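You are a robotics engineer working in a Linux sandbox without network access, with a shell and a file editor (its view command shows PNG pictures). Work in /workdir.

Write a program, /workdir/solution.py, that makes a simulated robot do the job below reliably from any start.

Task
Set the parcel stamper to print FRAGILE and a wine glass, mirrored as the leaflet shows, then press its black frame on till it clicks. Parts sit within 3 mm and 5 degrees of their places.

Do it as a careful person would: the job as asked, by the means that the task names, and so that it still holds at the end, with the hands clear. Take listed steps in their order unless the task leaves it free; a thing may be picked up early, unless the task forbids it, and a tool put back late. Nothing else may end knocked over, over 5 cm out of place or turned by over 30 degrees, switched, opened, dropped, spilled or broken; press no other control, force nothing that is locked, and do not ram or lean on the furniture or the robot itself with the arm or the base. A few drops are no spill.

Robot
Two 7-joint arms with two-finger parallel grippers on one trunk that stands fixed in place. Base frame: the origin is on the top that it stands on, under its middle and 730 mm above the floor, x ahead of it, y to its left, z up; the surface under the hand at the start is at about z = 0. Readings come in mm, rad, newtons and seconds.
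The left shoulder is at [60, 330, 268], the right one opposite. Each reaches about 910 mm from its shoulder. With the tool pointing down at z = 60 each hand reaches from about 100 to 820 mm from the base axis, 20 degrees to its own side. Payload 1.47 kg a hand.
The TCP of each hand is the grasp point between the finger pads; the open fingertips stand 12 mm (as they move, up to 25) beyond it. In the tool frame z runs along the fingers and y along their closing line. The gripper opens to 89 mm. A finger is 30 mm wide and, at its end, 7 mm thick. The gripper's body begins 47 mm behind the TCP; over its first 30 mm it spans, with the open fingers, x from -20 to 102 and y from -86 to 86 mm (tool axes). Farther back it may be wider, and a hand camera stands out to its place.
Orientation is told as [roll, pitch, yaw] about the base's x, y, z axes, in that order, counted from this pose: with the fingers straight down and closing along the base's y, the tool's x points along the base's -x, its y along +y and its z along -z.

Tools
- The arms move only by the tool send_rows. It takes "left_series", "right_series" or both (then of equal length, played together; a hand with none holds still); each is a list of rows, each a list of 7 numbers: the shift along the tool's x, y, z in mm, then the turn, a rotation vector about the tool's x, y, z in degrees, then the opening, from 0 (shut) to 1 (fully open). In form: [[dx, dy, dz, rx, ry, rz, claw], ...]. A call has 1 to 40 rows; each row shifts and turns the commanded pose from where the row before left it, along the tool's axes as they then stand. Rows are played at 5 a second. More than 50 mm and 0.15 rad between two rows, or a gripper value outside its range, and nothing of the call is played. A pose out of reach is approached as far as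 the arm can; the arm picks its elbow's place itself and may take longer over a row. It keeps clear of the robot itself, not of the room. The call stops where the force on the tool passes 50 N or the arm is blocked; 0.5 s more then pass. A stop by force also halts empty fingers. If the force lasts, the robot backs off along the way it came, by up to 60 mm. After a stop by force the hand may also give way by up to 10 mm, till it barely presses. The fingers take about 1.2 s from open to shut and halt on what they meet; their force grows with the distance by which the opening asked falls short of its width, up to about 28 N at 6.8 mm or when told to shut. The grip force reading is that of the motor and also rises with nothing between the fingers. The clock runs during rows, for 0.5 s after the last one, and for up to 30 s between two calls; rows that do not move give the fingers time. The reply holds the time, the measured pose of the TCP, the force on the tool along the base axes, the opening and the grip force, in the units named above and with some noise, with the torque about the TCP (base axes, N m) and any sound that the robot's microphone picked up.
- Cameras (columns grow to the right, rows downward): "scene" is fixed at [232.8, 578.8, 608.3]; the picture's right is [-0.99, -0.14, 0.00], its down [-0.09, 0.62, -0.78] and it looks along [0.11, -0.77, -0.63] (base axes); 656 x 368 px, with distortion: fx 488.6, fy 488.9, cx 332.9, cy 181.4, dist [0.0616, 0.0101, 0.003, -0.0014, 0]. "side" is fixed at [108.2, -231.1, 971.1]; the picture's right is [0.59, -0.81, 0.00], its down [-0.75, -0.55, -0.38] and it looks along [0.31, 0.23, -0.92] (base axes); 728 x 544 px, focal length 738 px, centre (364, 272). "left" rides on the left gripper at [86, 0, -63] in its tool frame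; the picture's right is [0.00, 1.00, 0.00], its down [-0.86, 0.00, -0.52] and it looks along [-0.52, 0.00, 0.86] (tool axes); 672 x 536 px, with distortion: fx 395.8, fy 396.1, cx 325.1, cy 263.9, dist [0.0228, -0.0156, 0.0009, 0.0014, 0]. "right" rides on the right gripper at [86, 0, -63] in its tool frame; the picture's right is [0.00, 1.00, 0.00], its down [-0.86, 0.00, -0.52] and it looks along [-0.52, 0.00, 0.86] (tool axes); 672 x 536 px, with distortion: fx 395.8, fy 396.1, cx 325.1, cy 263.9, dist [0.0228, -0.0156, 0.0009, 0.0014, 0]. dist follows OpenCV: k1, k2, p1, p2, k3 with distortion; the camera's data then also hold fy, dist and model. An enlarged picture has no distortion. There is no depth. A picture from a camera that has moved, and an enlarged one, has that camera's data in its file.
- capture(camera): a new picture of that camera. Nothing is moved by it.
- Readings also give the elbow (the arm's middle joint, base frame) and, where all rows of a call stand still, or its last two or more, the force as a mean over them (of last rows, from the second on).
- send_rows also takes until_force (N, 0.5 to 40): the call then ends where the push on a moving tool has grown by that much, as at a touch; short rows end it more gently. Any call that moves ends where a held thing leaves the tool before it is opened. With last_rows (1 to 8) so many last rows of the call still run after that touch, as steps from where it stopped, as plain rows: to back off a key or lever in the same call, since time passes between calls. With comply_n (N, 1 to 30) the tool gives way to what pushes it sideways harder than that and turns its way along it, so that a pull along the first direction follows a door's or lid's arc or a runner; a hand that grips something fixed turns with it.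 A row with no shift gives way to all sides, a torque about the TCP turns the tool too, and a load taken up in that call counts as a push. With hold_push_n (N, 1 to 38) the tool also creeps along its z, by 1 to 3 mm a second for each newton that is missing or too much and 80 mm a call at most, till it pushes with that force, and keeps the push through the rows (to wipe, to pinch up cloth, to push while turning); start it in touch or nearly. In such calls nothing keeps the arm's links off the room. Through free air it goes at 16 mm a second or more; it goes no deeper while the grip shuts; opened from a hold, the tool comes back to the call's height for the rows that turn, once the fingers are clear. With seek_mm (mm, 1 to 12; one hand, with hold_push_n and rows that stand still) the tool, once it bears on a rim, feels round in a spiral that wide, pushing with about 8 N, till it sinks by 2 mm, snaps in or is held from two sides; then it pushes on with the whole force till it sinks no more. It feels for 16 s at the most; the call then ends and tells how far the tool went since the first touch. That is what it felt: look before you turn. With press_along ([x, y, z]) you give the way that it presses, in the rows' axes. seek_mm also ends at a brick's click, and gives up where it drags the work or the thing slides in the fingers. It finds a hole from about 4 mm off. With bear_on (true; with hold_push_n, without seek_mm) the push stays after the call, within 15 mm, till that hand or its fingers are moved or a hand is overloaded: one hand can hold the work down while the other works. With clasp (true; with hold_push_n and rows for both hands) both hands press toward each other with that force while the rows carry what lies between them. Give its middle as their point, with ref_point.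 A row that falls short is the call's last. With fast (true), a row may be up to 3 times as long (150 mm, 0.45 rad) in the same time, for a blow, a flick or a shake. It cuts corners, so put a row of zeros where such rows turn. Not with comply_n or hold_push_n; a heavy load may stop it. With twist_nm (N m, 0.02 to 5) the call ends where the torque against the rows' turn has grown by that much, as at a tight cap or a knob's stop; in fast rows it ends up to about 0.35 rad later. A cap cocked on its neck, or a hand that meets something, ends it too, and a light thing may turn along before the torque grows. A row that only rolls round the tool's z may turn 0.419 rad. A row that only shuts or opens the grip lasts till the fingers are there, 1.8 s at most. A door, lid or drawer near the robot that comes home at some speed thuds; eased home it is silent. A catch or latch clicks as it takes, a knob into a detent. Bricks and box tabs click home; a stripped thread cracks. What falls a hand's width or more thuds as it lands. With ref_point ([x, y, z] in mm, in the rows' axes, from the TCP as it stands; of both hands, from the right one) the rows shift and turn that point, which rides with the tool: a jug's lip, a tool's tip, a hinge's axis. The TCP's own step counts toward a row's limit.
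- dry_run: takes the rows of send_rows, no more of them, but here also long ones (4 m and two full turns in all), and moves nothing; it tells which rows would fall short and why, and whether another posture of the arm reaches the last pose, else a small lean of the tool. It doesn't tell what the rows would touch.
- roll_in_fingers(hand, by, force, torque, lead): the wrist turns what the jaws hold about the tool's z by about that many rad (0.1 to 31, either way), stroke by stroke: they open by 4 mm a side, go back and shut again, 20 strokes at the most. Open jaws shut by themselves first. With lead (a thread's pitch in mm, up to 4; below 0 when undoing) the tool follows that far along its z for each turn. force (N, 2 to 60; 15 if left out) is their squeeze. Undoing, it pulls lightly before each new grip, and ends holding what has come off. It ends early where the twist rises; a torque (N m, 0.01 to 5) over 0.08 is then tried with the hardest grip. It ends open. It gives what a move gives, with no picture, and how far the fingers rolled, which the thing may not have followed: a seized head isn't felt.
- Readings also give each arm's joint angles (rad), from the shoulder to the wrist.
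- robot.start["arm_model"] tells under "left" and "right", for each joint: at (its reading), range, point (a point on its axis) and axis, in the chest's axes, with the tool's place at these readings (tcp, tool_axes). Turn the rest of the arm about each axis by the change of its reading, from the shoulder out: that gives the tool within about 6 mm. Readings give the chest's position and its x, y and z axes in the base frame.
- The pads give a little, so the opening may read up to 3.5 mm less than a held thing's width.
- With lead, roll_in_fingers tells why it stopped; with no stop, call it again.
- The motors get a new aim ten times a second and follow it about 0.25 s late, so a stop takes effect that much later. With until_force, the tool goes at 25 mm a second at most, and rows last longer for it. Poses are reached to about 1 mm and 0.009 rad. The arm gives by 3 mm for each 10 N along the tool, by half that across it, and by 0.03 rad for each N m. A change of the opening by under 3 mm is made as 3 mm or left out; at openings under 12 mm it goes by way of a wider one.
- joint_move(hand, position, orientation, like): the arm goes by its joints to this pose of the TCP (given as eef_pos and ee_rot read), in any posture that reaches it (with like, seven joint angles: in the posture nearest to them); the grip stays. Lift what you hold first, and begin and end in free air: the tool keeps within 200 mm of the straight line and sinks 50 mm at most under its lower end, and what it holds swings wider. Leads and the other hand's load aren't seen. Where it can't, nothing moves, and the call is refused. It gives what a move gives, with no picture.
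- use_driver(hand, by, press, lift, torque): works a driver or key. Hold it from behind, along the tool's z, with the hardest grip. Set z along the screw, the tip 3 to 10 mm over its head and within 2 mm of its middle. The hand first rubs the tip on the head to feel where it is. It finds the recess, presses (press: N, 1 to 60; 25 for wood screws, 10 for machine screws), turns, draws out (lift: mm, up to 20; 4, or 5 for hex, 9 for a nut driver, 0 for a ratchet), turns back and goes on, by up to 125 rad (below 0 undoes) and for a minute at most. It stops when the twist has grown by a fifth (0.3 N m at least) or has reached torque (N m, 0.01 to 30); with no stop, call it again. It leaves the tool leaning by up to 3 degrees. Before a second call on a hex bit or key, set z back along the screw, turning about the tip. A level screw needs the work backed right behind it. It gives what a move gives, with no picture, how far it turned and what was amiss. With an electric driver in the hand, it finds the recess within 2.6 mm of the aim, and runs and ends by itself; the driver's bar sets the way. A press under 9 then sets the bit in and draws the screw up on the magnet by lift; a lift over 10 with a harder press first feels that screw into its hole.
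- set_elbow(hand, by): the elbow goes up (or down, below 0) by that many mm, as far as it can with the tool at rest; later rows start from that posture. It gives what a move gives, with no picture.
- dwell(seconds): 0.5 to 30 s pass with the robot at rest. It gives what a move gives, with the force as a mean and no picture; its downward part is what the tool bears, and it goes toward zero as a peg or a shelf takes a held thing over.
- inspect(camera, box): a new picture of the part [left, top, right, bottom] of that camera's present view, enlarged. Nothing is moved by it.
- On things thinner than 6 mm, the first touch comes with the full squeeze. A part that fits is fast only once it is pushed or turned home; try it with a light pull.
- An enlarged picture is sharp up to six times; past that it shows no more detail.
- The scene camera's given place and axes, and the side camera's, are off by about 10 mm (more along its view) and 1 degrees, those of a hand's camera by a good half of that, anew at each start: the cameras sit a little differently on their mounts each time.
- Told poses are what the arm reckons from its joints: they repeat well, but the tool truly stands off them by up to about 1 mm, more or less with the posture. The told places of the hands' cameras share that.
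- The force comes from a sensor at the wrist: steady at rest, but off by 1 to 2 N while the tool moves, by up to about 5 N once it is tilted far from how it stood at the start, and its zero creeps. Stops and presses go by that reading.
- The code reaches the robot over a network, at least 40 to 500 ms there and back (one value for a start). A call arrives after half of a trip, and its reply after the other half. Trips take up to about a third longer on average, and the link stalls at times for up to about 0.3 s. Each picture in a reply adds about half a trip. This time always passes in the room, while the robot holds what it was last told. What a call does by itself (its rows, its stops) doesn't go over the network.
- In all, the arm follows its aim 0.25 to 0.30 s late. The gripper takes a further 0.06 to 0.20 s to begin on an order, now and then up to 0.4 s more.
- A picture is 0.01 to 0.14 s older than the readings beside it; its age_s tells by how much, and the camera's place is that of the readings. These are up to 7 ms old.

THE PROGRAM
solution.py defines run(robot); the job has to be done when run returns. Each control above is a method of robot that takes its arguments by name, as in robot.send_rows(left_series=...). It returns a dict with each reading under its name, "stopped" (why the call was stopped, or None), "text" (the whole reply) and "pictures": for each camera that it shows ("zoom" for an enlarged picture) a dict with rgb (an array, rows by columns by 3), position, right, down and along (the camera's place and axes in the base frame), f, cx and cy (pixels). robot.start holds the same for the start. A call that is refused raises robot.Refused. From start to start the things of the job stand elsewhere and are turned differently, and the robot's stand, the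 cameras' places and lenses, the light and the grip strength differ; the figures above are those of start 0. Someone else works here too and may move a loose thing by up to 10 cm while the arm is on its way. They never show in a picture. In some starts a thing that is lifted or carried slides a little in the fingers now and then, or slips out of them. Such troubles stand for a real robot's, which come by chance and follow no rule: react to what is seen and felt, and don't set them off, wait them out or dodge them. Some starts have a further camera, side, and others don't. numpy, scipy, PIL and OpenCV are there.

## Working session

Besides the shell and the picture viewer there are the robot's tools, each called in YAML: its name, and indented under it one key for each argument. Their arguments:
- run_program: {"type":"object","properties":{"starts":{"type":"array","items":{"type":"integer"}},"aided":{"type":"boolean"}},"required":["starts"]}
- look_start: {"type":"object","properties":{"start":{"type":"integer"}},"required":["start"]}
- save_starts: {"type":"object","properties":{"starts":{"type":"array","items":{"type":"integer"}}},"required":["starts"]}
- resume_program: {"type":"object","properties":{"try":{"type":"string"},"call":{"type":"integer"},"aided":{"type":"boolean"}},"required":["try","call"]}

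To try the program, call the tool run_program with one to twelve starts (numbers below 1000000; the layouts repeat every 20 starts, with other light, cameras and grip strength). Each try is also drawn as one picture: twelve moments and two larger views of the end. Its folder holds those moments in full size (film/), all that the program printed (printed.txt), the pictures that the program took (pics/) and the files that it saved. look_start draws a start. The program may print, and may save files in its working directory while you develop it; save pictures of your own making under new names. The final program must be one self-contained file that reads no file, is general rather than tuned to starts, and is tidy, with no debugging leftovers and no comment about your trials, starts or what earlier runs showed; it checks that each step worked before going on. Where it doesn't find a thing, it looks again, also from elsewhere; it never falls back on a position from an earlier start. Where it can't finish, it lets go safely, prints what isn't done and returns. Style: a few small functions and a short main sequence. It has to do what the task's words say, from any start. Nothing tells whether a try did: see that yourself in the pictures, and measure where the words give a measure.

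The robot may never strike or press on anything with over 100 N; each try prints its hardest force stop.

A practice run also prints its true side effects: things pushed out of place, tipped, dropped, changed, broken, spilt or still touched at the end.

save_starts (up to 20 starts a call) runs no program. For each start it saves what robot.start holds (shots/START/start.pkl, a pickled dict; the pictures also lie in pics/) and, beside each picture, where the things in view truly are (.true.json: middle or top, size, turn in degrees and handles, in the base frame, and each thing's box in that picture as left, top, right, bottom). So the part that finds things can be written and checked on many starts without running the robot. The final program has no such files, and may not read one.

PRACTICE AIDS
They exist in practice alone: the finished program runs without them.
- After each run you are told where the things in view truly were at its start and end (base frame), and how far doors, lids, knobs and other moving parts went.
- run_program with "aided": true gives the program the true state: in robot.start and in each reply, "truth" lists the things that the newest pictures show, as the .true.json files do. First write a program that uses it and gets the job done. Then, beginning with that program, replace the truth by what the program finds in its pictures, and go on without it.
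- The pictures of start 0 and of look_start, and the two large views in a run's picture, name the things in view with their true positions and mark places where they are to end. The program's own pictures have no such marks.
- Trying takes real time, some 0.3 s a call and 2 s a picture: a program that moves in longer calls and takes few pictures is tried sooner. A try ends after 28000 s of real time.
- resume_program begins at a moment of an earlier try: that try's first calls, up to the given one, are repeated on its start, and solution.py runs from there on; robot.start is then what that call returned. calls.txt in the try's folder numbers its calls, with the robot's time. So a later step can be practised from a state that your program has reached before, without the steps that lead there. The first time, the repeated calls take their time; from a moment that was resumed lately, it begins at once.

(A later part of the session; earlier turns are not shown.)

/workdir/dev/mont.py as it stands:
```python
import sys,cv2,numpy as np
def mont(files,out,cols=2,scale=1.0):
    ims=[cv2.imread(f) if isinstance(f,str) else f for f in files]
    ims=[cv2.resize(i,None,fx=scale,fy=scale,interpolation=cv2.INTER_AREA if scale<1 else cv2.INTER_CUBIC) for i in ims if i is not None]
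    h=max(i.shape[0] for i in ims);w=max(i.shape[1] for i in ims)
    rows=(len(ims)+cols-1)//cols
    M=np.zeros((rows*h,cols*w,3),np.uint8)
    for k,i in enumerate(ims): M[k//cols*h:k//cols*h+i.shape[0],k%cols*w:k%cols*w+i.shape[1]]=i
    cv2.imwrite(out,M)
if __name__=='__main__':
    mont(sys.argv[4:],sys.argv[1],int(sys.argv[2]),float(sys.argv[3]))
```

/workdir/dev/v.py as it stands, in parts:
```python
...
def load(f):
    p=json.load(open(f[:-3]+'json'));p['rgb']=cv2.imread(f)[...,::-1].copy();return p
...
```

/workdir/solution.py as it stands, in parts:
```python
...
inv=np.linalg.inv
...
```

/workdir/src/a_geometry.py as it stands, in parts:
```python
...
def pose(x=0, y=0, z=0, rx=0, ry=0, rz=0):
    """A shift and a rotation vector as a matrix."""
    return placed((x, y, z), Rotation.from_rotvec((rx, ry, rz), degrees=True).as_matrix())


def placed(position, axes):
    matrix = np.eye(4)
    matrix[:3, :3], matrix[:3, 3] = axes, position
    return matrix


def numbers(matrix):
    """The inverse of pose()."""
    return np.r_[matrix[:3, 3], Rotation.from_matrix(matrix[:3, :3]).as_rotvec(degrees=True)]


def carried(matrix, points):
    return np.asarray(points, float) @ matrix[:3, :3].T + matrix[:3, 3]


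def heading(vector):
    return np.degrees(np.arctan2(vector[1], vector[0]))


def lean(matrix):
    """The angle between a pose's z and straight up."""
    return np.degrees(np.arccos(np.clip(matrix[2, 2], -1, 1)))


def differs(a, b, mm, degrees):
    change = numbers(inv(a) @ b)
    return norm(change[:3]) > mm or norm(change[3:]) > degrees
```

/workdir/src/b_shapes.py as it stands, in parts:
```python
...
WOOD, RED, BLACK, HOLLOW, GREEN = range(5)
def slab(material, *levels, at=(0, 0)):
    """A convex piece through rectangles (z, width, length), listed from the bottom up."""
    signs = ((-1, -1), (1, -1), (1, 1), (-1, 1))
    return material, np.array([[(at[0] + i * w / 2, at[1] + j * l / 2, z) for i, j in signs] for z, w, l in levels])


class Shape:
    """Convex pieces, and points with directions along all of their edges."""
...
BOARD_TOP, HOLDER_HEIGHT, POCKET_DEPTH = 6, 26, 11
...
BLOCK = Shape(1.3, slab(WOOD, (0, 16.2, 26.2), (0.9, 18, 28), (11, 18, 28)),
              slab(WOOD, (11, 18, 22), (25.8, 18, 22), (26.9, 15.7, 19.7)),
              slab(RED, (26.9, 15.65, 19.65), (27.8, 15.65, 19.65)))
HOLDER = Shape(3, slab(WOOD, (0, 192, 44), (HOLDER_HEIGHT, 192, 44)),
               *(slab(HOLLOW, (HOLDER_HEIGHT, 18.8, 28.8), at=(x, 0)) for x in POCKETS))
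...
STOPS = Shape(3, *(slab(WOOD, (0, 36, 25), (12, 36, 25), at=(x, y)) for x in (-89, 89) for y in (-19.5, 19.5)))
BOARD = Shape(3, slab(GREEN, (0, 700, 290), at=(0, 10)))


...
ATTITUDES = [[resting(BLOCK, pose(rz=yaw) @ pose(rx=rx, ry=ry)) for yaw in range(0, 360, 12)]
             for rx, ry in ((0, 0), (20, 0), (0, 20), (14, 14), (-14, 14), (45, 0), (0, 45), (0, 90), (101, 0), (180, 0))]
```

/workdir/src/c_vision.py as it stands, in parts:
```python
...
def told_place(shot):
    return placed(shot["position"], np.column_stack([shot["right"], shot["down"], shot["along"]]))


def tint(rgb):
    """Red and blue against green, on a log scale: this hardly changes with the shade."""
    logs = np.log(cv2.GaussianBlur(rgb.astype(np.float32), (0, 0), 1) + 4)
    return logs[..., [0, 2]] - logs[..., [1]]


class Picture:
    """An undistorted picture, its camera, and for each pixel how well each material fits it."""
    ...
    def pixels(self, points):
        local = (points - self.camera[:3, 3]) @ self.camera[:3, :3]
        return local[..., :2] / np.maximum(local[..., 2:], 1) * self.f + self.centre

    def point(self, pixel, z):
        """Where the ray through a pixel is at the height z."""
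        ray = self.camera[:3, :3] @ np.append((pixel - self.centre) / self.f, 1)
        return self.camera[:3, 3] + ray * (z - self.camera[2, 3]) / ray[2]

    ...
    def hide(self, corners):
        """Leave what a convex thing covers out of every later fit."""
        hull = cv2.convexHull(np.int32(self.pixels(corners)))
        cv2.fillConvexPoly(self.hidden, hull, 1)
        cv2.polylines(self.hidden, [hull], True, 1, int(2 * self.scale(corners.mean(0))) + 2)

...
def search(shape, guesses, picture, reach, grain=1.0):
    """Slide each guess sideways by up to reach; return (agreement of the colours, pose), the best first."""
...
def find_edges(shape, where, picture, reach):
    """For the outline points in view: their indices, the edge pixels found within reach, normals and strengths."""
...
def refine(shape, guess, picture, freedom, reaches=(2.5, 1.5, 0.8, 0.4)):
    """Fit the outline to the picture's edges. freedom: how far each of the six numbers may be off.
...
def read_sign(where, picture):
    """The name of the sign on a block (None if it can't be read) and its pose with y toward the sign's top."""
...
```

View /workdir/dev/m2.png

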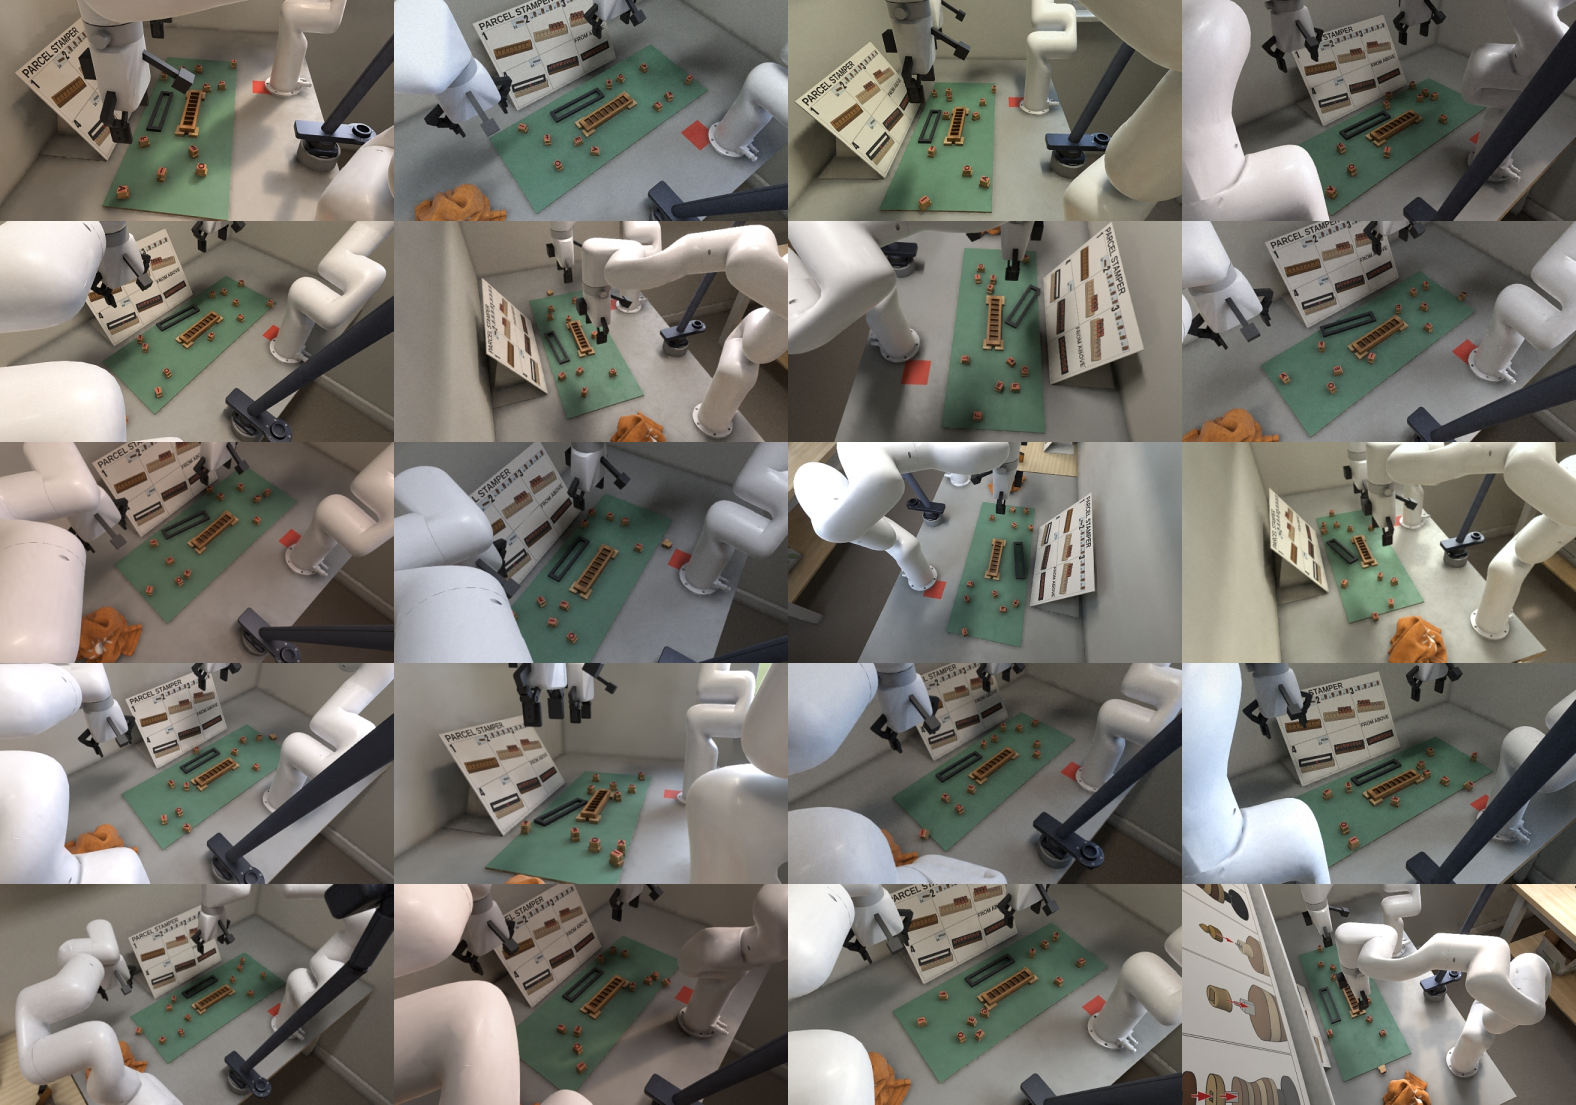

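View /workdir/dev/m1.png

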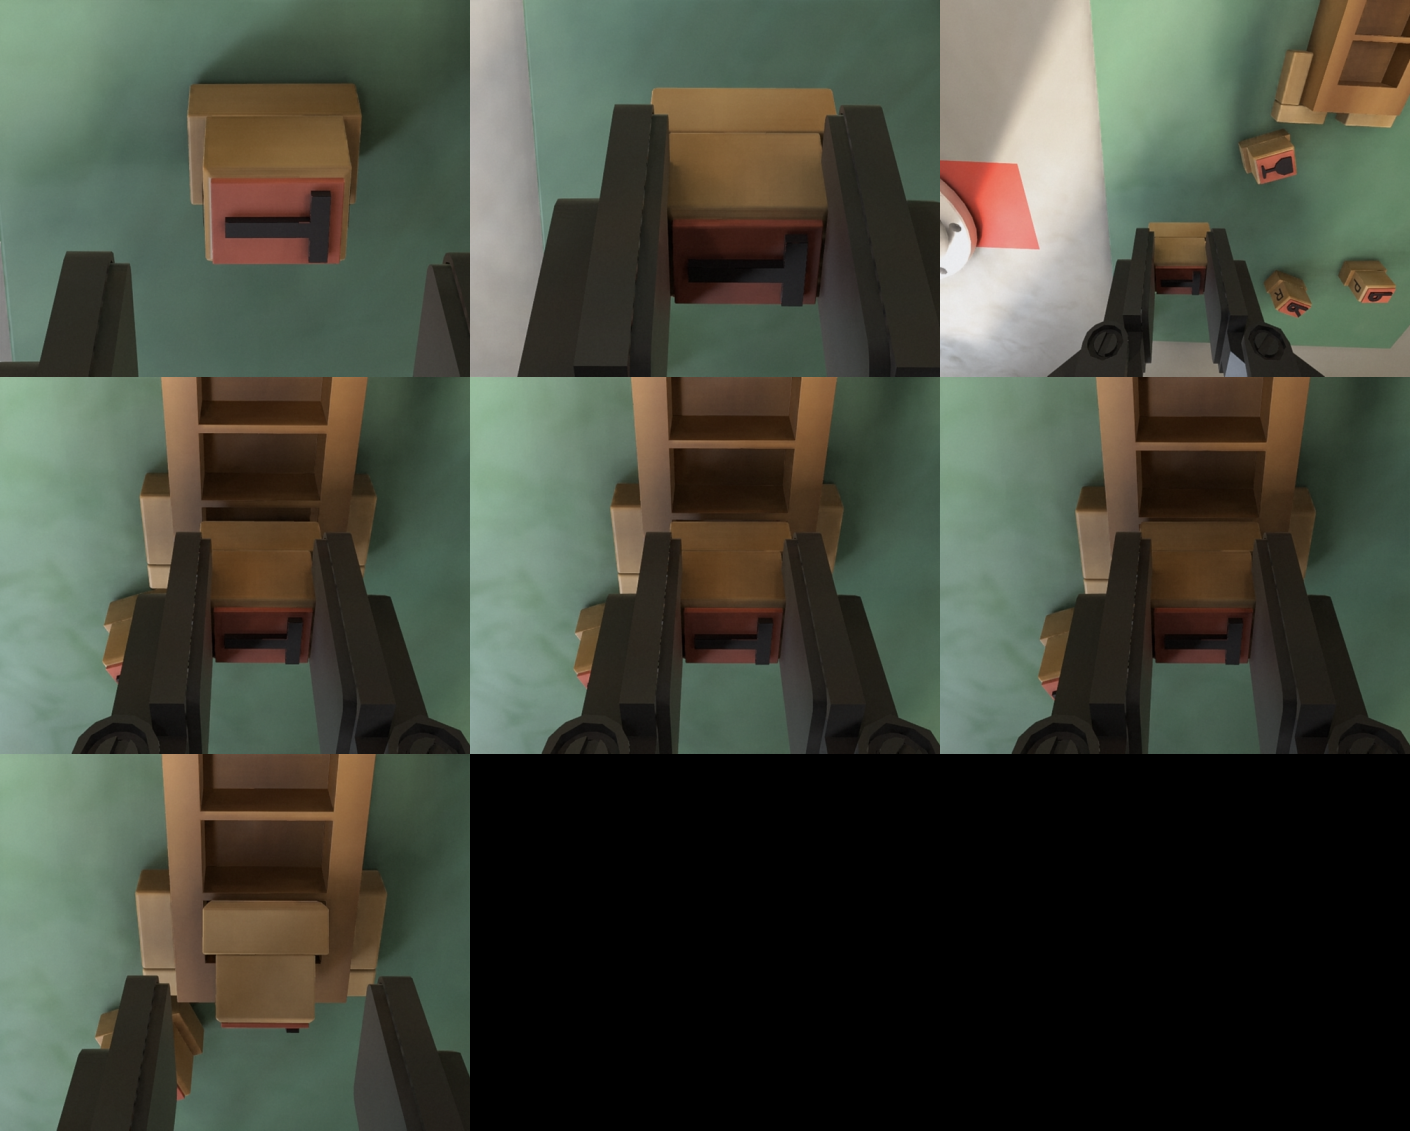

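```bash
cd /workdir && cat > src/d_hand.py <<'E'


# ---------------------------------------------------------------- the hand

DOWN = pose(ry=180)  # the tool's axes when its orientation reads zero
OPEN, CRUISE = 88.8, 65  # the widest gap; the height that all of the hand and its load keep on their way


def fingertip(gap):
    return np.interp(gap, (32, 50, OPEN), (25, 22.8, 12.5))


def hand_boxes(gap):
    """Low and high corners of boxes around half a hand (y > 0): finger, knuckle, body, camera and wrist."""
    tip, y = fingertip(gap), gap / 2
    return np.array([[(-15, y, -30), (15, y + 7, tip)], [(-15, y, -30), (15, y + 14, tip - 13)],
                     [(-15, y, -40), (15, y + 30, -12)], [(-15, y, -50), (15, y + 42, -30)],
                     [(-20, 0, -90), (20, min(y + 52, 86), -44)], [(20, 0, -90), (108, 24, -42)],
                     [(-57, 0, -300), (57, 60, -86)]])


def box_corners(boxes):
    """The eight corners of each box and of its mirror image."""
    corners = np.array([list(itertools.product(*box.T)) for box in boxes])
    return np.concatenate([corners, corners * (1, -1, 1)])


def between(start, end, twist):
    """Poses from start to end that turn by twist degrees about the vertical on the way."""
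    swing = numbers(pose(rz=-twist) @ end @ inv(start))[3:]
    count = int(max(norm(end[:3, 3] - start[:3, 3]) / 80, np.hypot(twist, norm(swing)) / 16)) + 1
    return [placed(start[:3, 3] * (1 - t) + end[:3, 3] * t, (pose(rz=twist * t) @ pose(0, 0, 0, *swing * t) @ start)[:3, :3])
            for t in np.linspace(0, 1, count + 1)]


class Hand:
    """One arm with its gripper and camera. load is (shape, pose in the tool frame) of what it holds."""

    def __init__(self, robot, side):
        self.robot, self.side = robot, side
        self.shoulder = np.array([60, 330 if side == "left" else -330, 268])
        self.note(robot.start)
        self.aim, self.opening, self.load = self.tool, OPEN, None
        self.mount = inv(self.tool) @ told_place(robot.start["pictures"][side])
        self.mount_error, self.cast = np.eye(4), np.zeros(2)

    def note(self, reply):
        position, turn, self.gap, joints, force = (reply[f"{self.side}_{name}"] for name in (
            "eef_pos", "ee_rot", "finger_gap", "joint angles", "contact_force"))
        self.tool = placed(position, Rotation.from_euler("xyz", turn).as_matrix()) @ DOWN
        self.wrist, self.stopped, self.text = np.degrees(joints[6]), reply["stopped"], reply["text"]

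    def series(self, steps):
        return {f"{self.side}_series": [[*map(float, numbers(step)), self.opening / OPEN] for step in steps]}

    def play(self, steps, **options):
        """Send steps as rows, and keep track of the pose that the arm aims at."""
        for first in range(0, len(steps), 40):
            self.note(self.robot.send_rows(**self.series(steps[first:first + 40]), **options))
            for step in steps[first:first + 40]:
                self.aim = self.aim @ step
            trust = 1 if self.stopped or differs(self.aim, self.tool, 2, 1) else 0.4
            self.aim = self.aim @ pose(*numbers(inv(self.aim) @ self.tool) * trust)
            if self.stopped:
                return False
        return True

    def move(self, *waypoints, stride=40, **options):
        """Go straight from one pose to the next. Tells whether nothing stopped the tool."""
        poses = [self.aim]
        for waypoint in waypoints:
            start, change = poses[-1], numbers(inv(poses[-1]) @ waypoint)
            count = int(max(norm(change[:3]) / stride, norm(change[3:]) / 8.2)) + 1
            poses += [start @ pose(*change * (k + 1) / count) for k in range(count)]
        return self.play([inv(a) @ b for a, b in zip(poses, poses[1:])], **options)

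    def grip(self, opening):
        self.opening = opening
        self.play([np.eye(4)])

    def raised(self, tool, bench):
        """The pose, lifted until the hand and its load are well above everything."""
        corners = box_corners(hand_boxes(self.gap)).reshape(-1, 3)
        if self.load:
            corners = np.vstack([corners, carried(self.load[1], self.load[0].corners)])
        corners = carried(tool, corners)
        return pose(z=max(0, (np.maximum(bench.ground(corners) + 20, CRUISE) - corners[:, 2]).max())) @ tool

    def route(self, target, bench):
        """Waypoints at cruising height to above the target, or None if the arm can't get there."""
        turn = Rotation.from_matrix((target @ inv(self.aim))[:3, :3]).as_quat()
        twist = (2 * heading(turn[[3, 2]]) + 180) % 360 - 180
        sweep = heading(target[:3, 3] - self.shoulder) - heading(self.aim[:3, 3] - self.shoulder)
        for twist in sorted((twist, twist - np.copysign(360, twist)), key=lambda t: abs(self.wrist + sweep - t)):
            poses = [self.aim, *(self.raised(tool, bench) for tool in between(self.aim, target, twist)), target]
            trial = self.robot.dry_run(**self.series(inv(a) @ b for a, b in zip(poses, poses[1:])))
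            if "every row is in reach" in trial["text"]:
                return poses[1:-1]
        return None

    def travel(self, target, bench):
        """Go up, across and down to the target, but not below cruising height. Tells whether it got there."""
        route = self.route(self.raised(target, bench), bench)
        if route and differs(self.aim, route[0], 1, 1):
            self.move(route[0])
        return bool(route) and self.move(*route[1:]) and not differs(self.tool, route[-1], 15, 5)

    def viewpoint(self, point, distance, yaw, slant):
        """The tool's pose that shows a point clear of the fingers, seen slant degrees off the vertical."""
        tool = pose(rz=yaw) @ pose(ry=21 - slant) @ DOWN
        return pose(*point - carried(tool @ self.mount @ pose(rx=10), (0, 0, distance))) @ tool

    def shoot(self, point=None, radius=0):
        """An undistorted shot of the whole view, or of so many millimetres around a point."""
        size, box = np.array([672, 536]), [0, 0, 672, 536]
        if point is not None:
            local = carried(inv(self.tool @ self.mount @ self.mount_error), point)
            half = size / 2 * min(radius * 396 / abs(local[2]) / 268, 1)
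            middle = np.clip(local[:2] / local[2] * 396 + (325, 264), half, size - half)
            box = [int(edge) for edge in (*middle - half, *middle + half)]
        reply = self.robot.inspect(camera=self.side, box=box)
        return reply["pictures"]["zoom"]

    def look(self, point=None, radius=0):
        picture = Picture(self.shoot(point, radius), self.mount_error, self.cast)
        for corners in box_corners(hand_boxes(self.gap)[:3]):
            picture.hide(carried(self.tool, corners))
        return picture
E
cat > src/e_bench.py <<'E'


# ---------------------------------------------------------------- what stands where

class Unfinished(Exception):
    """The job can't be carried on."""


class Bench:
    """The holder's pose, and (shape, pose) of each loose thing by its name."""

    def __init__(self):
        self.holder, self.things = None, {}

    def ground(self, points):
        """The height of the table, the board or the leaflet that leans behind it."""
        if self.holder is None:
            return np.zeros(len(points))
        x, y, _ = carried(inv(self.holder), points).T
        return np.maximum(BOARD_TOP * ((abs(x) < 350) & (abs(y - 10) < 145)), np.minimum((y - 168) / 0.56, 270))

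    def others(self, name):
        return [(HOLDER, self.holder), (STOPS, self.holder), *(self.things[n] for n in self.things if n != name)]

    def mask(self, picture, name=None):
        """Hide all that is known but the named thing."""
        for shape, where in self.others(name):
            for _, rings in shape.pieces:
                picture.hide(carried(where, rings.reshape(-1, 3)))
        return picture


def find_holder(hand, bench):
    """Look down on the table for the green board with the holder on it; the board also tells the colour cast."""
    for y in (-150, 100, -400):
        middle = np.array([350, y, BOARD_TOP])
        hand.travel(hand.viewpoint(middle, 420, -90, 0), bench)
        shot = hand.shoot()
        tints = tint(shot["rgb"]).reshape(-1, 2)
        hand.cast = np.median(tints[tints[:, 0] < np.percentile(tints[:, 0], 10) + 0.08], 0) - (-0.26, -0.17)
        picture = Picture(shot, hand.mount_error, hand.cast)
        where = search(STAND, [pose(*middle, rz=yaw) for yaw in range(-150, -29, 5)], picture, 240, 4)[0][1]
        quality, where = best_fit(HOLDER, [[where @ pose(rz=turn) for turn in range(-6, 7, 2)]], picture, 30, LOOSE, 2)
        if quality > 0.4:
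            return shot, where
    raise Unfinished("the holder wasn't found")


def solve_mount(sightings, holder):
    """The error of the camera's mount and the holder's pose that explain where each shot shows the holder."""
    def poses(values):
        return pose(*values[:6]), pose(*values[6:8], BOARD_TOP, rz=values[8])

    def misses(values):
        error, where = poses(values)
        rays = [carried(p, HOLDER.corners[:8]) for shot, seen in sightings for p in (inv(told_place(shot) @ error) @ where, seen)]
        slopes = np.array([ray[:, :2] / ray[:, 2:] for ray in rays])
        return np.r_[300 * (slopes[::2] - slopes[1::2]).ravel(), values[:6] / (8, 8, 8, 0.8, 0.8, 0.8)]

    return poses(least_squares(misses, np.r_[np.zeros(6), holder[:2, 3], heading(holder[:, 0])], loss="soft_l1").x)


def calibrate(hand, bench):
    """Find the holder, then look at it from all sides to learn how the camera really sits on the hand."""
    shot, where = find_holder(hand, bench)
    shots, sightings = [shot], [(shot, inv(told_place(shot)) @ where)]
    hand.mount_error, bench.holder = solve_mount(sightings, where)
    for along, distance, yaw, slant in ((0, 200, 0, 25), (45, 190, -90, 25), (0, 220, -180, 20), (-45, 190, -270, 25)):
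        if hand.travel(hand.viewpoint(carried(bench.holder, (along, 0, HOLDER_HEIGHT)), distance, yaw, slant), bench):
            shots.append(hand.shoot())
            picture = Picture(shots[-1], hand.mount_error, hand.cast)
            _, where = best_fit(HOLDER, [[bench.holder]], picture, 30, LOOSE, 2)
            sightings.append((shots[-1], inv(picture.camera) @ refine(HOLDER, where, picture, LOOSE)[1]))
            hand.mount_error, bench.holder = solve_mount(sightings, bench.holder)
    pictures = [Picture(shot, hand.mount_error, hand.cast) for shot in shots]
    fits = [refine(HOLDER, bench.holder, picture, LOOSE / 4) for picture in pictures]
    sightings = [(shot, inv(p.camera) @ where) for shot, p, (share, where) in zip(shots, pictures, fits) if share > 0.3]
    if len(sightings) < 3:
        raise Unfinished("the holder couldn't be measured")
    hand.mount_error, bench.holder = solve_mount(sightings, bench.holder)


def strays(picture):
    """Places of wooden things of about a block's size in the part of a picture that isn't hidden."""
    scale = picture.scale(picture.point(picture.centre, 20))
    wood, red = (picture.maps[..., material] * (1 - picture.hidden) for material in (WOOD, RED))
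    _, labels, stats, _ = cv2.connectedComponentsWithStats(np.uint8(wood + red > 0.5))
    wood = (wood + red / 2 * cv2.dilate(wood, np.ones((int(16 * scale),) * 2))) * (stats[labels, 4] < 7000 * scale ** 2)
    density = cv2.GaussianBlur(wood, (0, 0), 7 * scale)
    while density.max() > 0.35:
        pixel = cv2.minMaxLoc(density)[3]
        cv2.circle(density, pixel, int(22 * scale), 0, -1)
        yield picture.point(np.array(pixel), 20)


def settled(shape, where, picture, bench):
    """Slide a fit along the line of sight until it rests on the ground, and level it if it is nearly level."""
    middle = carried(where, shape.corners.mean(0))
    if lean(where) < 6:
        where = pose(*middle, rz=heading(where[:, 0])) @ pose(*-shape.corners.mean(0))
    corners = carried(where, shape.corners)
    excess = (corners[:, 2] - np.minimum(bench.ground(corners), BOARD_TOP)).min()
    return pose(*picture.point(picture.pixels(middle), middle[2] - excess) - middle) @ where if excess < 10 else where


def identify(hand, bench, spot):
    """Fit a block at a spot and read its sign; a block that can't be read gets a number for a name."""
    picture = hand.look(spot, 32)
    guesses = [[pose(*spot[:2], BOARD_TOP) @ attitude for attitude in family] for family in ATTITUDES]
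    quality, where = best_fit(BLOCK, guesses, bench.mask(picture), 14, LOOSE_BLOCK)
    if quality > 0.45:
        name, where = read_sign(where, picture)
        name = name if name and name not in bench.things else next(n for n in itertools.count() if n not in bench.things)
        bench.things[name] = BLOCK, settled(BLOCK, where, picture, bench)


def survey(hand, bench, stations=(0, 270, -270)):
    """Look down along the board and note every block."""
    for along in stations:
        hand.travel(hand.viewpoint(carried(bench.holder, (along, 0, 0)), 400, -90, 0), bench)
        for spot in strays(bench.mask(hand.look())):
            x, y, _ = carried(inv(bench.holder), spot)
            known = any(norm(carried(where, (0, 0, 14)) - spot) < 17 for shape, where in bench.things.values() if shape is BLOCK)
            if abs(x - along) < 150 and -260 < y < 185 and not known:
                identify(hand, bench, spot)
E
python3 - <<'E'
import re
s=open('/workdir/src/b_shapes.py').read()
s=s.replace('''BOARD = Shape(3, slab(GREEN, (0, 700, 290), at=(0, 10)))
''','''STAND = Shape(9, slab(GREEN, (0, 700, 290), at=(0, 10)), *STOPS.pieces, *HOLDER.pieces)
LOOSE, LOOSE_BLOCK = np.array([10, 10, 10, 2, 2, 4]), np.array([6, 6, 6, 10, 10, 10])  # how far a guess may be off
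''')
open('/workdir/src/b_shapes.py','w').write(s)
E
cat > dev/build.py <<'E'
import sys,glob
# usage: build.py [extra dev files...]  -> solution.py
s=''.join(open(f).read() for f in sorted(glob.glob('/workdir/src/*.py')))
for f in sys.argv[1:]: s+='\n\n'+open(f).read()
open('/workdir/solution.py','w').write(s)
compile(s,'solution.py','exec'); print(len(s.splitlines()),'lines')
E
cat > dev/dbg.py <<'E'
# ---- development hooks
import pickle, time, traceback
np.set_printoptions(precision=2, suppress=True, linewidth=170)
DBG = dict(ims=[], n=0, pics=0, log=[])
def overlay(pic, items, txt='', gain=1.3):
    im = cv2.convertScaleAbs(pic.rgb[..., ::-1], alpha=gain)
    im[pic.hidden > 0] = im[pic.hidden > 0] * 0.7 + np.array([50, 0, 30])
    for sh, T in items:
        ch, found, n, st = find_edges(sh, T, pic, .4)
        for p, f, s in zip(pic.pixels(carried(T, sh.points[ch])), found, st):
            cv2.circle(im, tuple(int(v) for v in p * 16), 26, (0, 255, 255) if s > .3 else (255, 0, 0), -1, cv2.LINE_AA, 4)
    cv2.putText(im, txt, (5, 28), 0, .9, (255, 255, 255), 2)
    return im
def shot_dbg(pic, items, txt):
    cv2.imwrite('ov%03d.jpg' % DBG['n'], overlay(pic, items, '%d/p%d %s' % (DBG['n'], DBG['pics'], txt)), [1, 80]); DBG['n'] += 1
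_best_fit = best_fit
def best_fit(shape, families, picture, *a, **k):
    q, W = _best_fit(shape, families, picture, *a, **k)
    shot_dbg(picture, [(shape, W)], 'q%.2f' % q); DBG['q'] = q
    return q, W
class Spy:
    def __init__(s, robot): s.r = robot; s.start = robot.start; s.Refused = robot.Refused; s.calls = 0
    def __getattr__(s, name):
        def f(**k):
            r = getattr(s.r, name)(**k); s.calls += 1
            if name == 'inspect': DBG['pics'] += 1
            DBG['log'].append((name, k, {a: ({c: {x: y for x, y in p.items() if x != 'rgb'} for c, p in b.items()} if a == 'pictures' else b) for a, b in r.items()}))
            DBG['last'] = r
            return r
        return f
def dump():
    pickle.dump(DBG['log'], open('calls.pkl', 'wb'))
E
cat > dev/x1.py <<'E'
def run(robot):
    robot = Spy(robot)
    try:
        bench = Bench(); left, hand = Hand(robot, 'left'), Hand(robot, 'right')
        print(left.travel(pose(280, 520, 330) @ DOWN, bench), left.tool[:3, 3])
        calibrate(hand, bench)
        print('cast', hand.cast, 'mount', numbers(hand.mount_error), 'holder', numbers(bench.holder))
        survey(hand, bench)
        for n, (sh, W) in bench.things.items():
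            print(n, carried(W, (0, 0, 15)).round(1), round(heading(W[:, 0]), 1), 'lean', round(lean(W), 1))
        pickle.dump((hand.cast, hand.mount_error, bench.holder, {n: t[1] for n, t in bench.things.items()}), open('state.pkl', 'wb'))
    except Exception:
        traceback.print_exc(); print(traceback.format_exc())
    dump()
E
python3 dev/build.py dev/dbg.py dev/x1.py
```

```text
598 lines
```

run_program:
  starts: [9]

```text
start 9: the program ran to its end; ended at 41 s after 38 calls; force stops 0; side effects: none; picture: runs/006_start9/film.png
truly, at the start (base frame, mm): letter f block middle [374.0, -20.0, 21.0], turned -82.0 degrees; letter r block middle [199.0, -403.0, 9.0], turned 164.0 degrees; letter a block middle [490.0, 82.0, 21.0], turned 77.0 degrees; letter g block middle [501.0, -394.0, 21.0], turned 156.0 degrees; letter i block middle [374.0, 41.0, 21.0], turned 110.0 degrees; letter l block middle [372.0, -416.0, 21.0], turned -52.0 degrees; letter e block middle [442.0, 3.0, 21.0], turned 67.0 degrees; wine glass block middle [495.0, -331.0, 21.0], turned 169.0 degrees; retaining frame middle [462.0, -180.0, 12.0], turned -90.0 degrees; type holder middle [362.0, -180.0, 19.0], turned -90.0 degrees; green work board middle [372.0, -180.0, 9.0], turned -90.0 degrees; leaflet middle [645.0, -179.0, 133.0], turned -90.0 degrees; letter o block middle [302.0, 50.0, 21.0], turned -94.0 degrees; letter t block middle [277.0, -330.0, 21.0], turned -87.0 degrees; letter p block middle [432.0, -410.0, 21.0], turned 94.0 degrees; orange t-shirt middle [340.0, 341.0, 31.0], its own corners (two of the hem, then the upper outer ends) [[353.0, 307.0, 7.0], [357.0, 334.0, 1.0], [425.0, 399.0, 1.0], [238.0, 313.0, 1.0]], the middle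 of its top edge [322.0, 385.0, 2.0], 21% lying open
truly, at the end (base frame, mm): letter f block middle [374.0, -20.0, 21.0], turned -82.0 degrees; letter r block middle [199.0, -403.0, 9.0], turned 164.0 degrees; letter a block middle [490.0, 82.0, 21.0], turned 77.0 degrees; letter g block middle [501.0, -394.0, 21.0], turned 156.0 degrees; letter i block middle [374.0, 41.0, 21.0], turned 110.0 degrees; letter l block middle [372.0, -416.0, 21.0], turned -52.0 degrees; letter e block middle [442.0, 3.0, 21.0], turned 67.0 degrees; wine glass block middle [495.0, -331.0, 21.0], turned 169.0 degrees; retaining frame middle [462.0, -180.0, 12.0], turned -90.0 degrees; letter o block middle [302.0, 50.0, 21.0], turned -94.0 degrees; orange t-shirt middle [340.0, 341.0, 31.0], its own corners (two of the hem, then the upper outer ends) [[353.0, 307.0, 7.0], [357.0, 334.0, 1.0], [425.0, 399.0, 1.0], [238.0, 313.0, 1.0]], the middle of its top edge [322.0, 385.0, 2.0], 21% lying open; type holder middle [362.0, -180.0, 19.0], turned -90.0 degrees; green work board middle [372.0, -180.0, 9.0], turned -90.0 degrees; leaflet middle [645.0, -179.0, 133.0], turned -90.0 degrees
True [279.9 518.9 330. ]
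cast [-0.02  0.07] mount [-1.12 -1.76  0.2   0.07  0.02 -0.42] holder [ 361.15 -180.42    6.     -0.     -0.    -90.  ]
glass [ 494.6 -331.9   21. ] 168.7 lean 0.0
T [ 276.4 -330.9   21. ] -86.6 lean 0.0
0 [ 198.1 -403.5    9.2] -34.2 lean 90.9
G [ 500.7 -394.6   21. ] 155.6 lean 0.0
P [ 431.7 -410.6   21. ] 93.9 lean 0.0
L [ 371.8 -416.5   21. ] -51.8 lean 0.0
A [489.3  80.6  21. ] 77.2 lean 0.0
E [441.2   1.7  21. ] 66.7 lean 0.0
F [373.3 -21.3  21. ] -81.8 lean 0.0
O [301.2  48.8  21. ] -93.7 lean 0.0
I [373.3  39.8  21. ] 109.8 lean 0.0
```

```bash
cd /workdir && python3 dev/mont.py dev/m1.png 4 0.6 runs/006_start9/ov*.jpg; ls runs/006_start9 runs/006_start9/pics | head -70; cat runs/006_start9/calls.txt | cut -c1-200 | head -20; python3 - <<'E'
import pickle
L=pickle.load(open('/workdir/runs/006_start9/calls.pkl','rb'))
for n,k,r in L[:3]: print(n,r,'\n')
print([r['right_joint angles'] for n,k,r in L if n=='send_rows'])
E
```

```text
runs/006_start9:
calls.pkl
calls.txt
film
film.png
ov000.jpg
ov001.jpg
ov002.jpg
ov003.jpg
ov004.jpg
ov005.jpg
ov006.jpg
ov007.jpg
ov008.jpg
ov009.jpg
ov010.jpg
ov011.jpg
ov012.jpg
ov013.jpg
ov014.jpg
ov015.jpg
ov016.jpg
pics
printed.txt
solution.py
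state.pkl

runs/006_start9/pics:
000_left.json
000_left.png
000_right.json
000_right.png
000_scene.json
000_scene.png
000_side.json
000_side.png
006_zoom.json
006_zoom.png
009_zoom.json
009_zoom.png
013_zoom.json
013_zoom.png
016_zoom.json
016_zoom.png
020_zoom.json
020_zoom.png
024_zoom.json
024_zoom.png
025_zoom.json
025_zoom.png
026_zoom.json
026_zoom.png
029_zoom.json
029_zoom.png
030_zoom.json
030_zoom.png
031_zoom.json
031_zoom.png
032_zoom.json
032_zoom.png
034_zoom.json
034_zoom.png
035_zoom.json
035_zoom.png
039_zoom.json
039_zoom.png
040_zoom.json
040_zoom.png
041_zoom.json
041_zoom.png
1 0.1 s dry_run
2 3.3 s send_rows
3 3.5 s dry_run
4 6.5 s send_rows
5 6.6 s inspect
6 7.0 s dry_run
7 10.1 s send_rows
8 10.2 s inspect
9 10.5 s dry_run
10 13.6 s send_rows
11 13.7 s inspect
12 13.9 s dry_run
13 17.0 s send_rows
14 17.1 s inspect
15 17.4 s dry_run
16 20.5 s send_rows
17 20.6 s inspect
18 21.0 s dry_run
19 26.5 s send_rows
20 26.6 s inspect
dry_run {'stopped': None, 'text': 'every row is in reach', 'every row is in reach': '', 'pictures': {}} 

send_rows {'stopped': None, 'text': "t: 3.3\nleft_eef_pos: [279.9, 518.9, 330.0]\nleft_ee_rot: [-0.002, 0.0, 0.002]\nleft_contact_force: [0.3, 0.1, -0.1]\nleft_moment: [-0.02, 0.04, 0.0]\nleft_finger_gap: 88.7\nleft_grip_force: 0.1\nleft_joint angles: [0.867, -1.29, -0.724, 2.222, -0.768, 1.986, -2.887]\nleft_elbow: [-89.1, 559.0, 386.9]\nright_eef_pos: [405.6, -221.9, 289.6]\nright_ee_rot: [0.0, 0.0, 0.0]\nright_contact_force: [0.0, 0.0, 0.1]\nright_moment: [0.01, 0.01, 0.01]\nright_finger_gap: 88.7\nright_grip_force: 0.1\nright_joint angles: [1.365, -0.644, -0.82, 2.227, -0.461, 1.407, -2.405]\nright_elbow: [67.0, -481.9, 524.0]\nleft joints allow a turn about the tool's z of: [0.698, -6.283]\nchest position: [0.1, -0.0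, 267.9]\nchest axes: [[1.0, 0.0, 0.0], [0.0, 1.0, 0.0], [0.0, 0.0, 1.0]]", 't': 3.3, 'left_eef_pos': [279.9, 518.9, 330.0], 'left_ee_rot': [-0.002, 0.0, 0.002], 'left_contact_force': [0.3, 0.1, -0.1], 'left_moment': [-0.02, 0.04, 0.0], 'left_finger_gap': 88.7, 'left_grip_force': 0.1, 'left_joint angles': [0.867, -1.29, -0.724, 2.222, -0.768, 1.986, -2.887], 'left_elbow': [-89.1, 559.0, 386.9], 'right_eef_pos': [405.6, -221.9, 289.6], 'right_ee_rot': [0.0, 0.0, 0.0], 'right_contact_force': [0.0, 0.0, 0.1], 'right_moment': [0.01, 0.01, 0.01], 'right_finger_gap': 88.7, 'right_grip_force': 0.1, 'right_joint angles': [1.365, -0.644, -0.82, 2.227, -0.461, 1.407, -2.405], 'right_elbow': [67.0, -481.9, 524.0], "left joints allow a turn about the tool's z of": [0.698, -6.283], 'chest position': [0.1, -0.0, 267.9], 'chest axes': [[1.0, 0.0, 0.0], [0.0, 1.0, 0.0], [0.0, 0.0, 1.0]], 'pictures': {}} 

dry_run {'stopped': None, 'text': 'every row is in reach', 'every row is in reach': '', 'pictures': {}} 

[[1.365, -0.644, -0.82, 2.227, -0.461, 1.407, -2.405], [0.897, -0.784, -0.52, 2.36, -0.042, 1.318, -1.084], [1.302, -0.546, -0.819, 2.623, -0.543, 0.925, -2.258], [0.922, -0.468, -0.567, 2.658, -0.384, 0.949, -0.929], [0.731, -0.452, -0.25, 2.621, -0.136, 0.948, 0.59], [0.529, -0.272, 0.042, 2.578, 0.098, 0.799, 2.073], [1.157, -0.963, -0.756, 2.377, -0.3, 1.353, -0.946], [0.993, -1.124, -1.037, 2.011, -0.55, 1.761, -1.429], [1.607, -0.326, -0.745, 2.126, 0.016, 0.976, -0.719]]
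```

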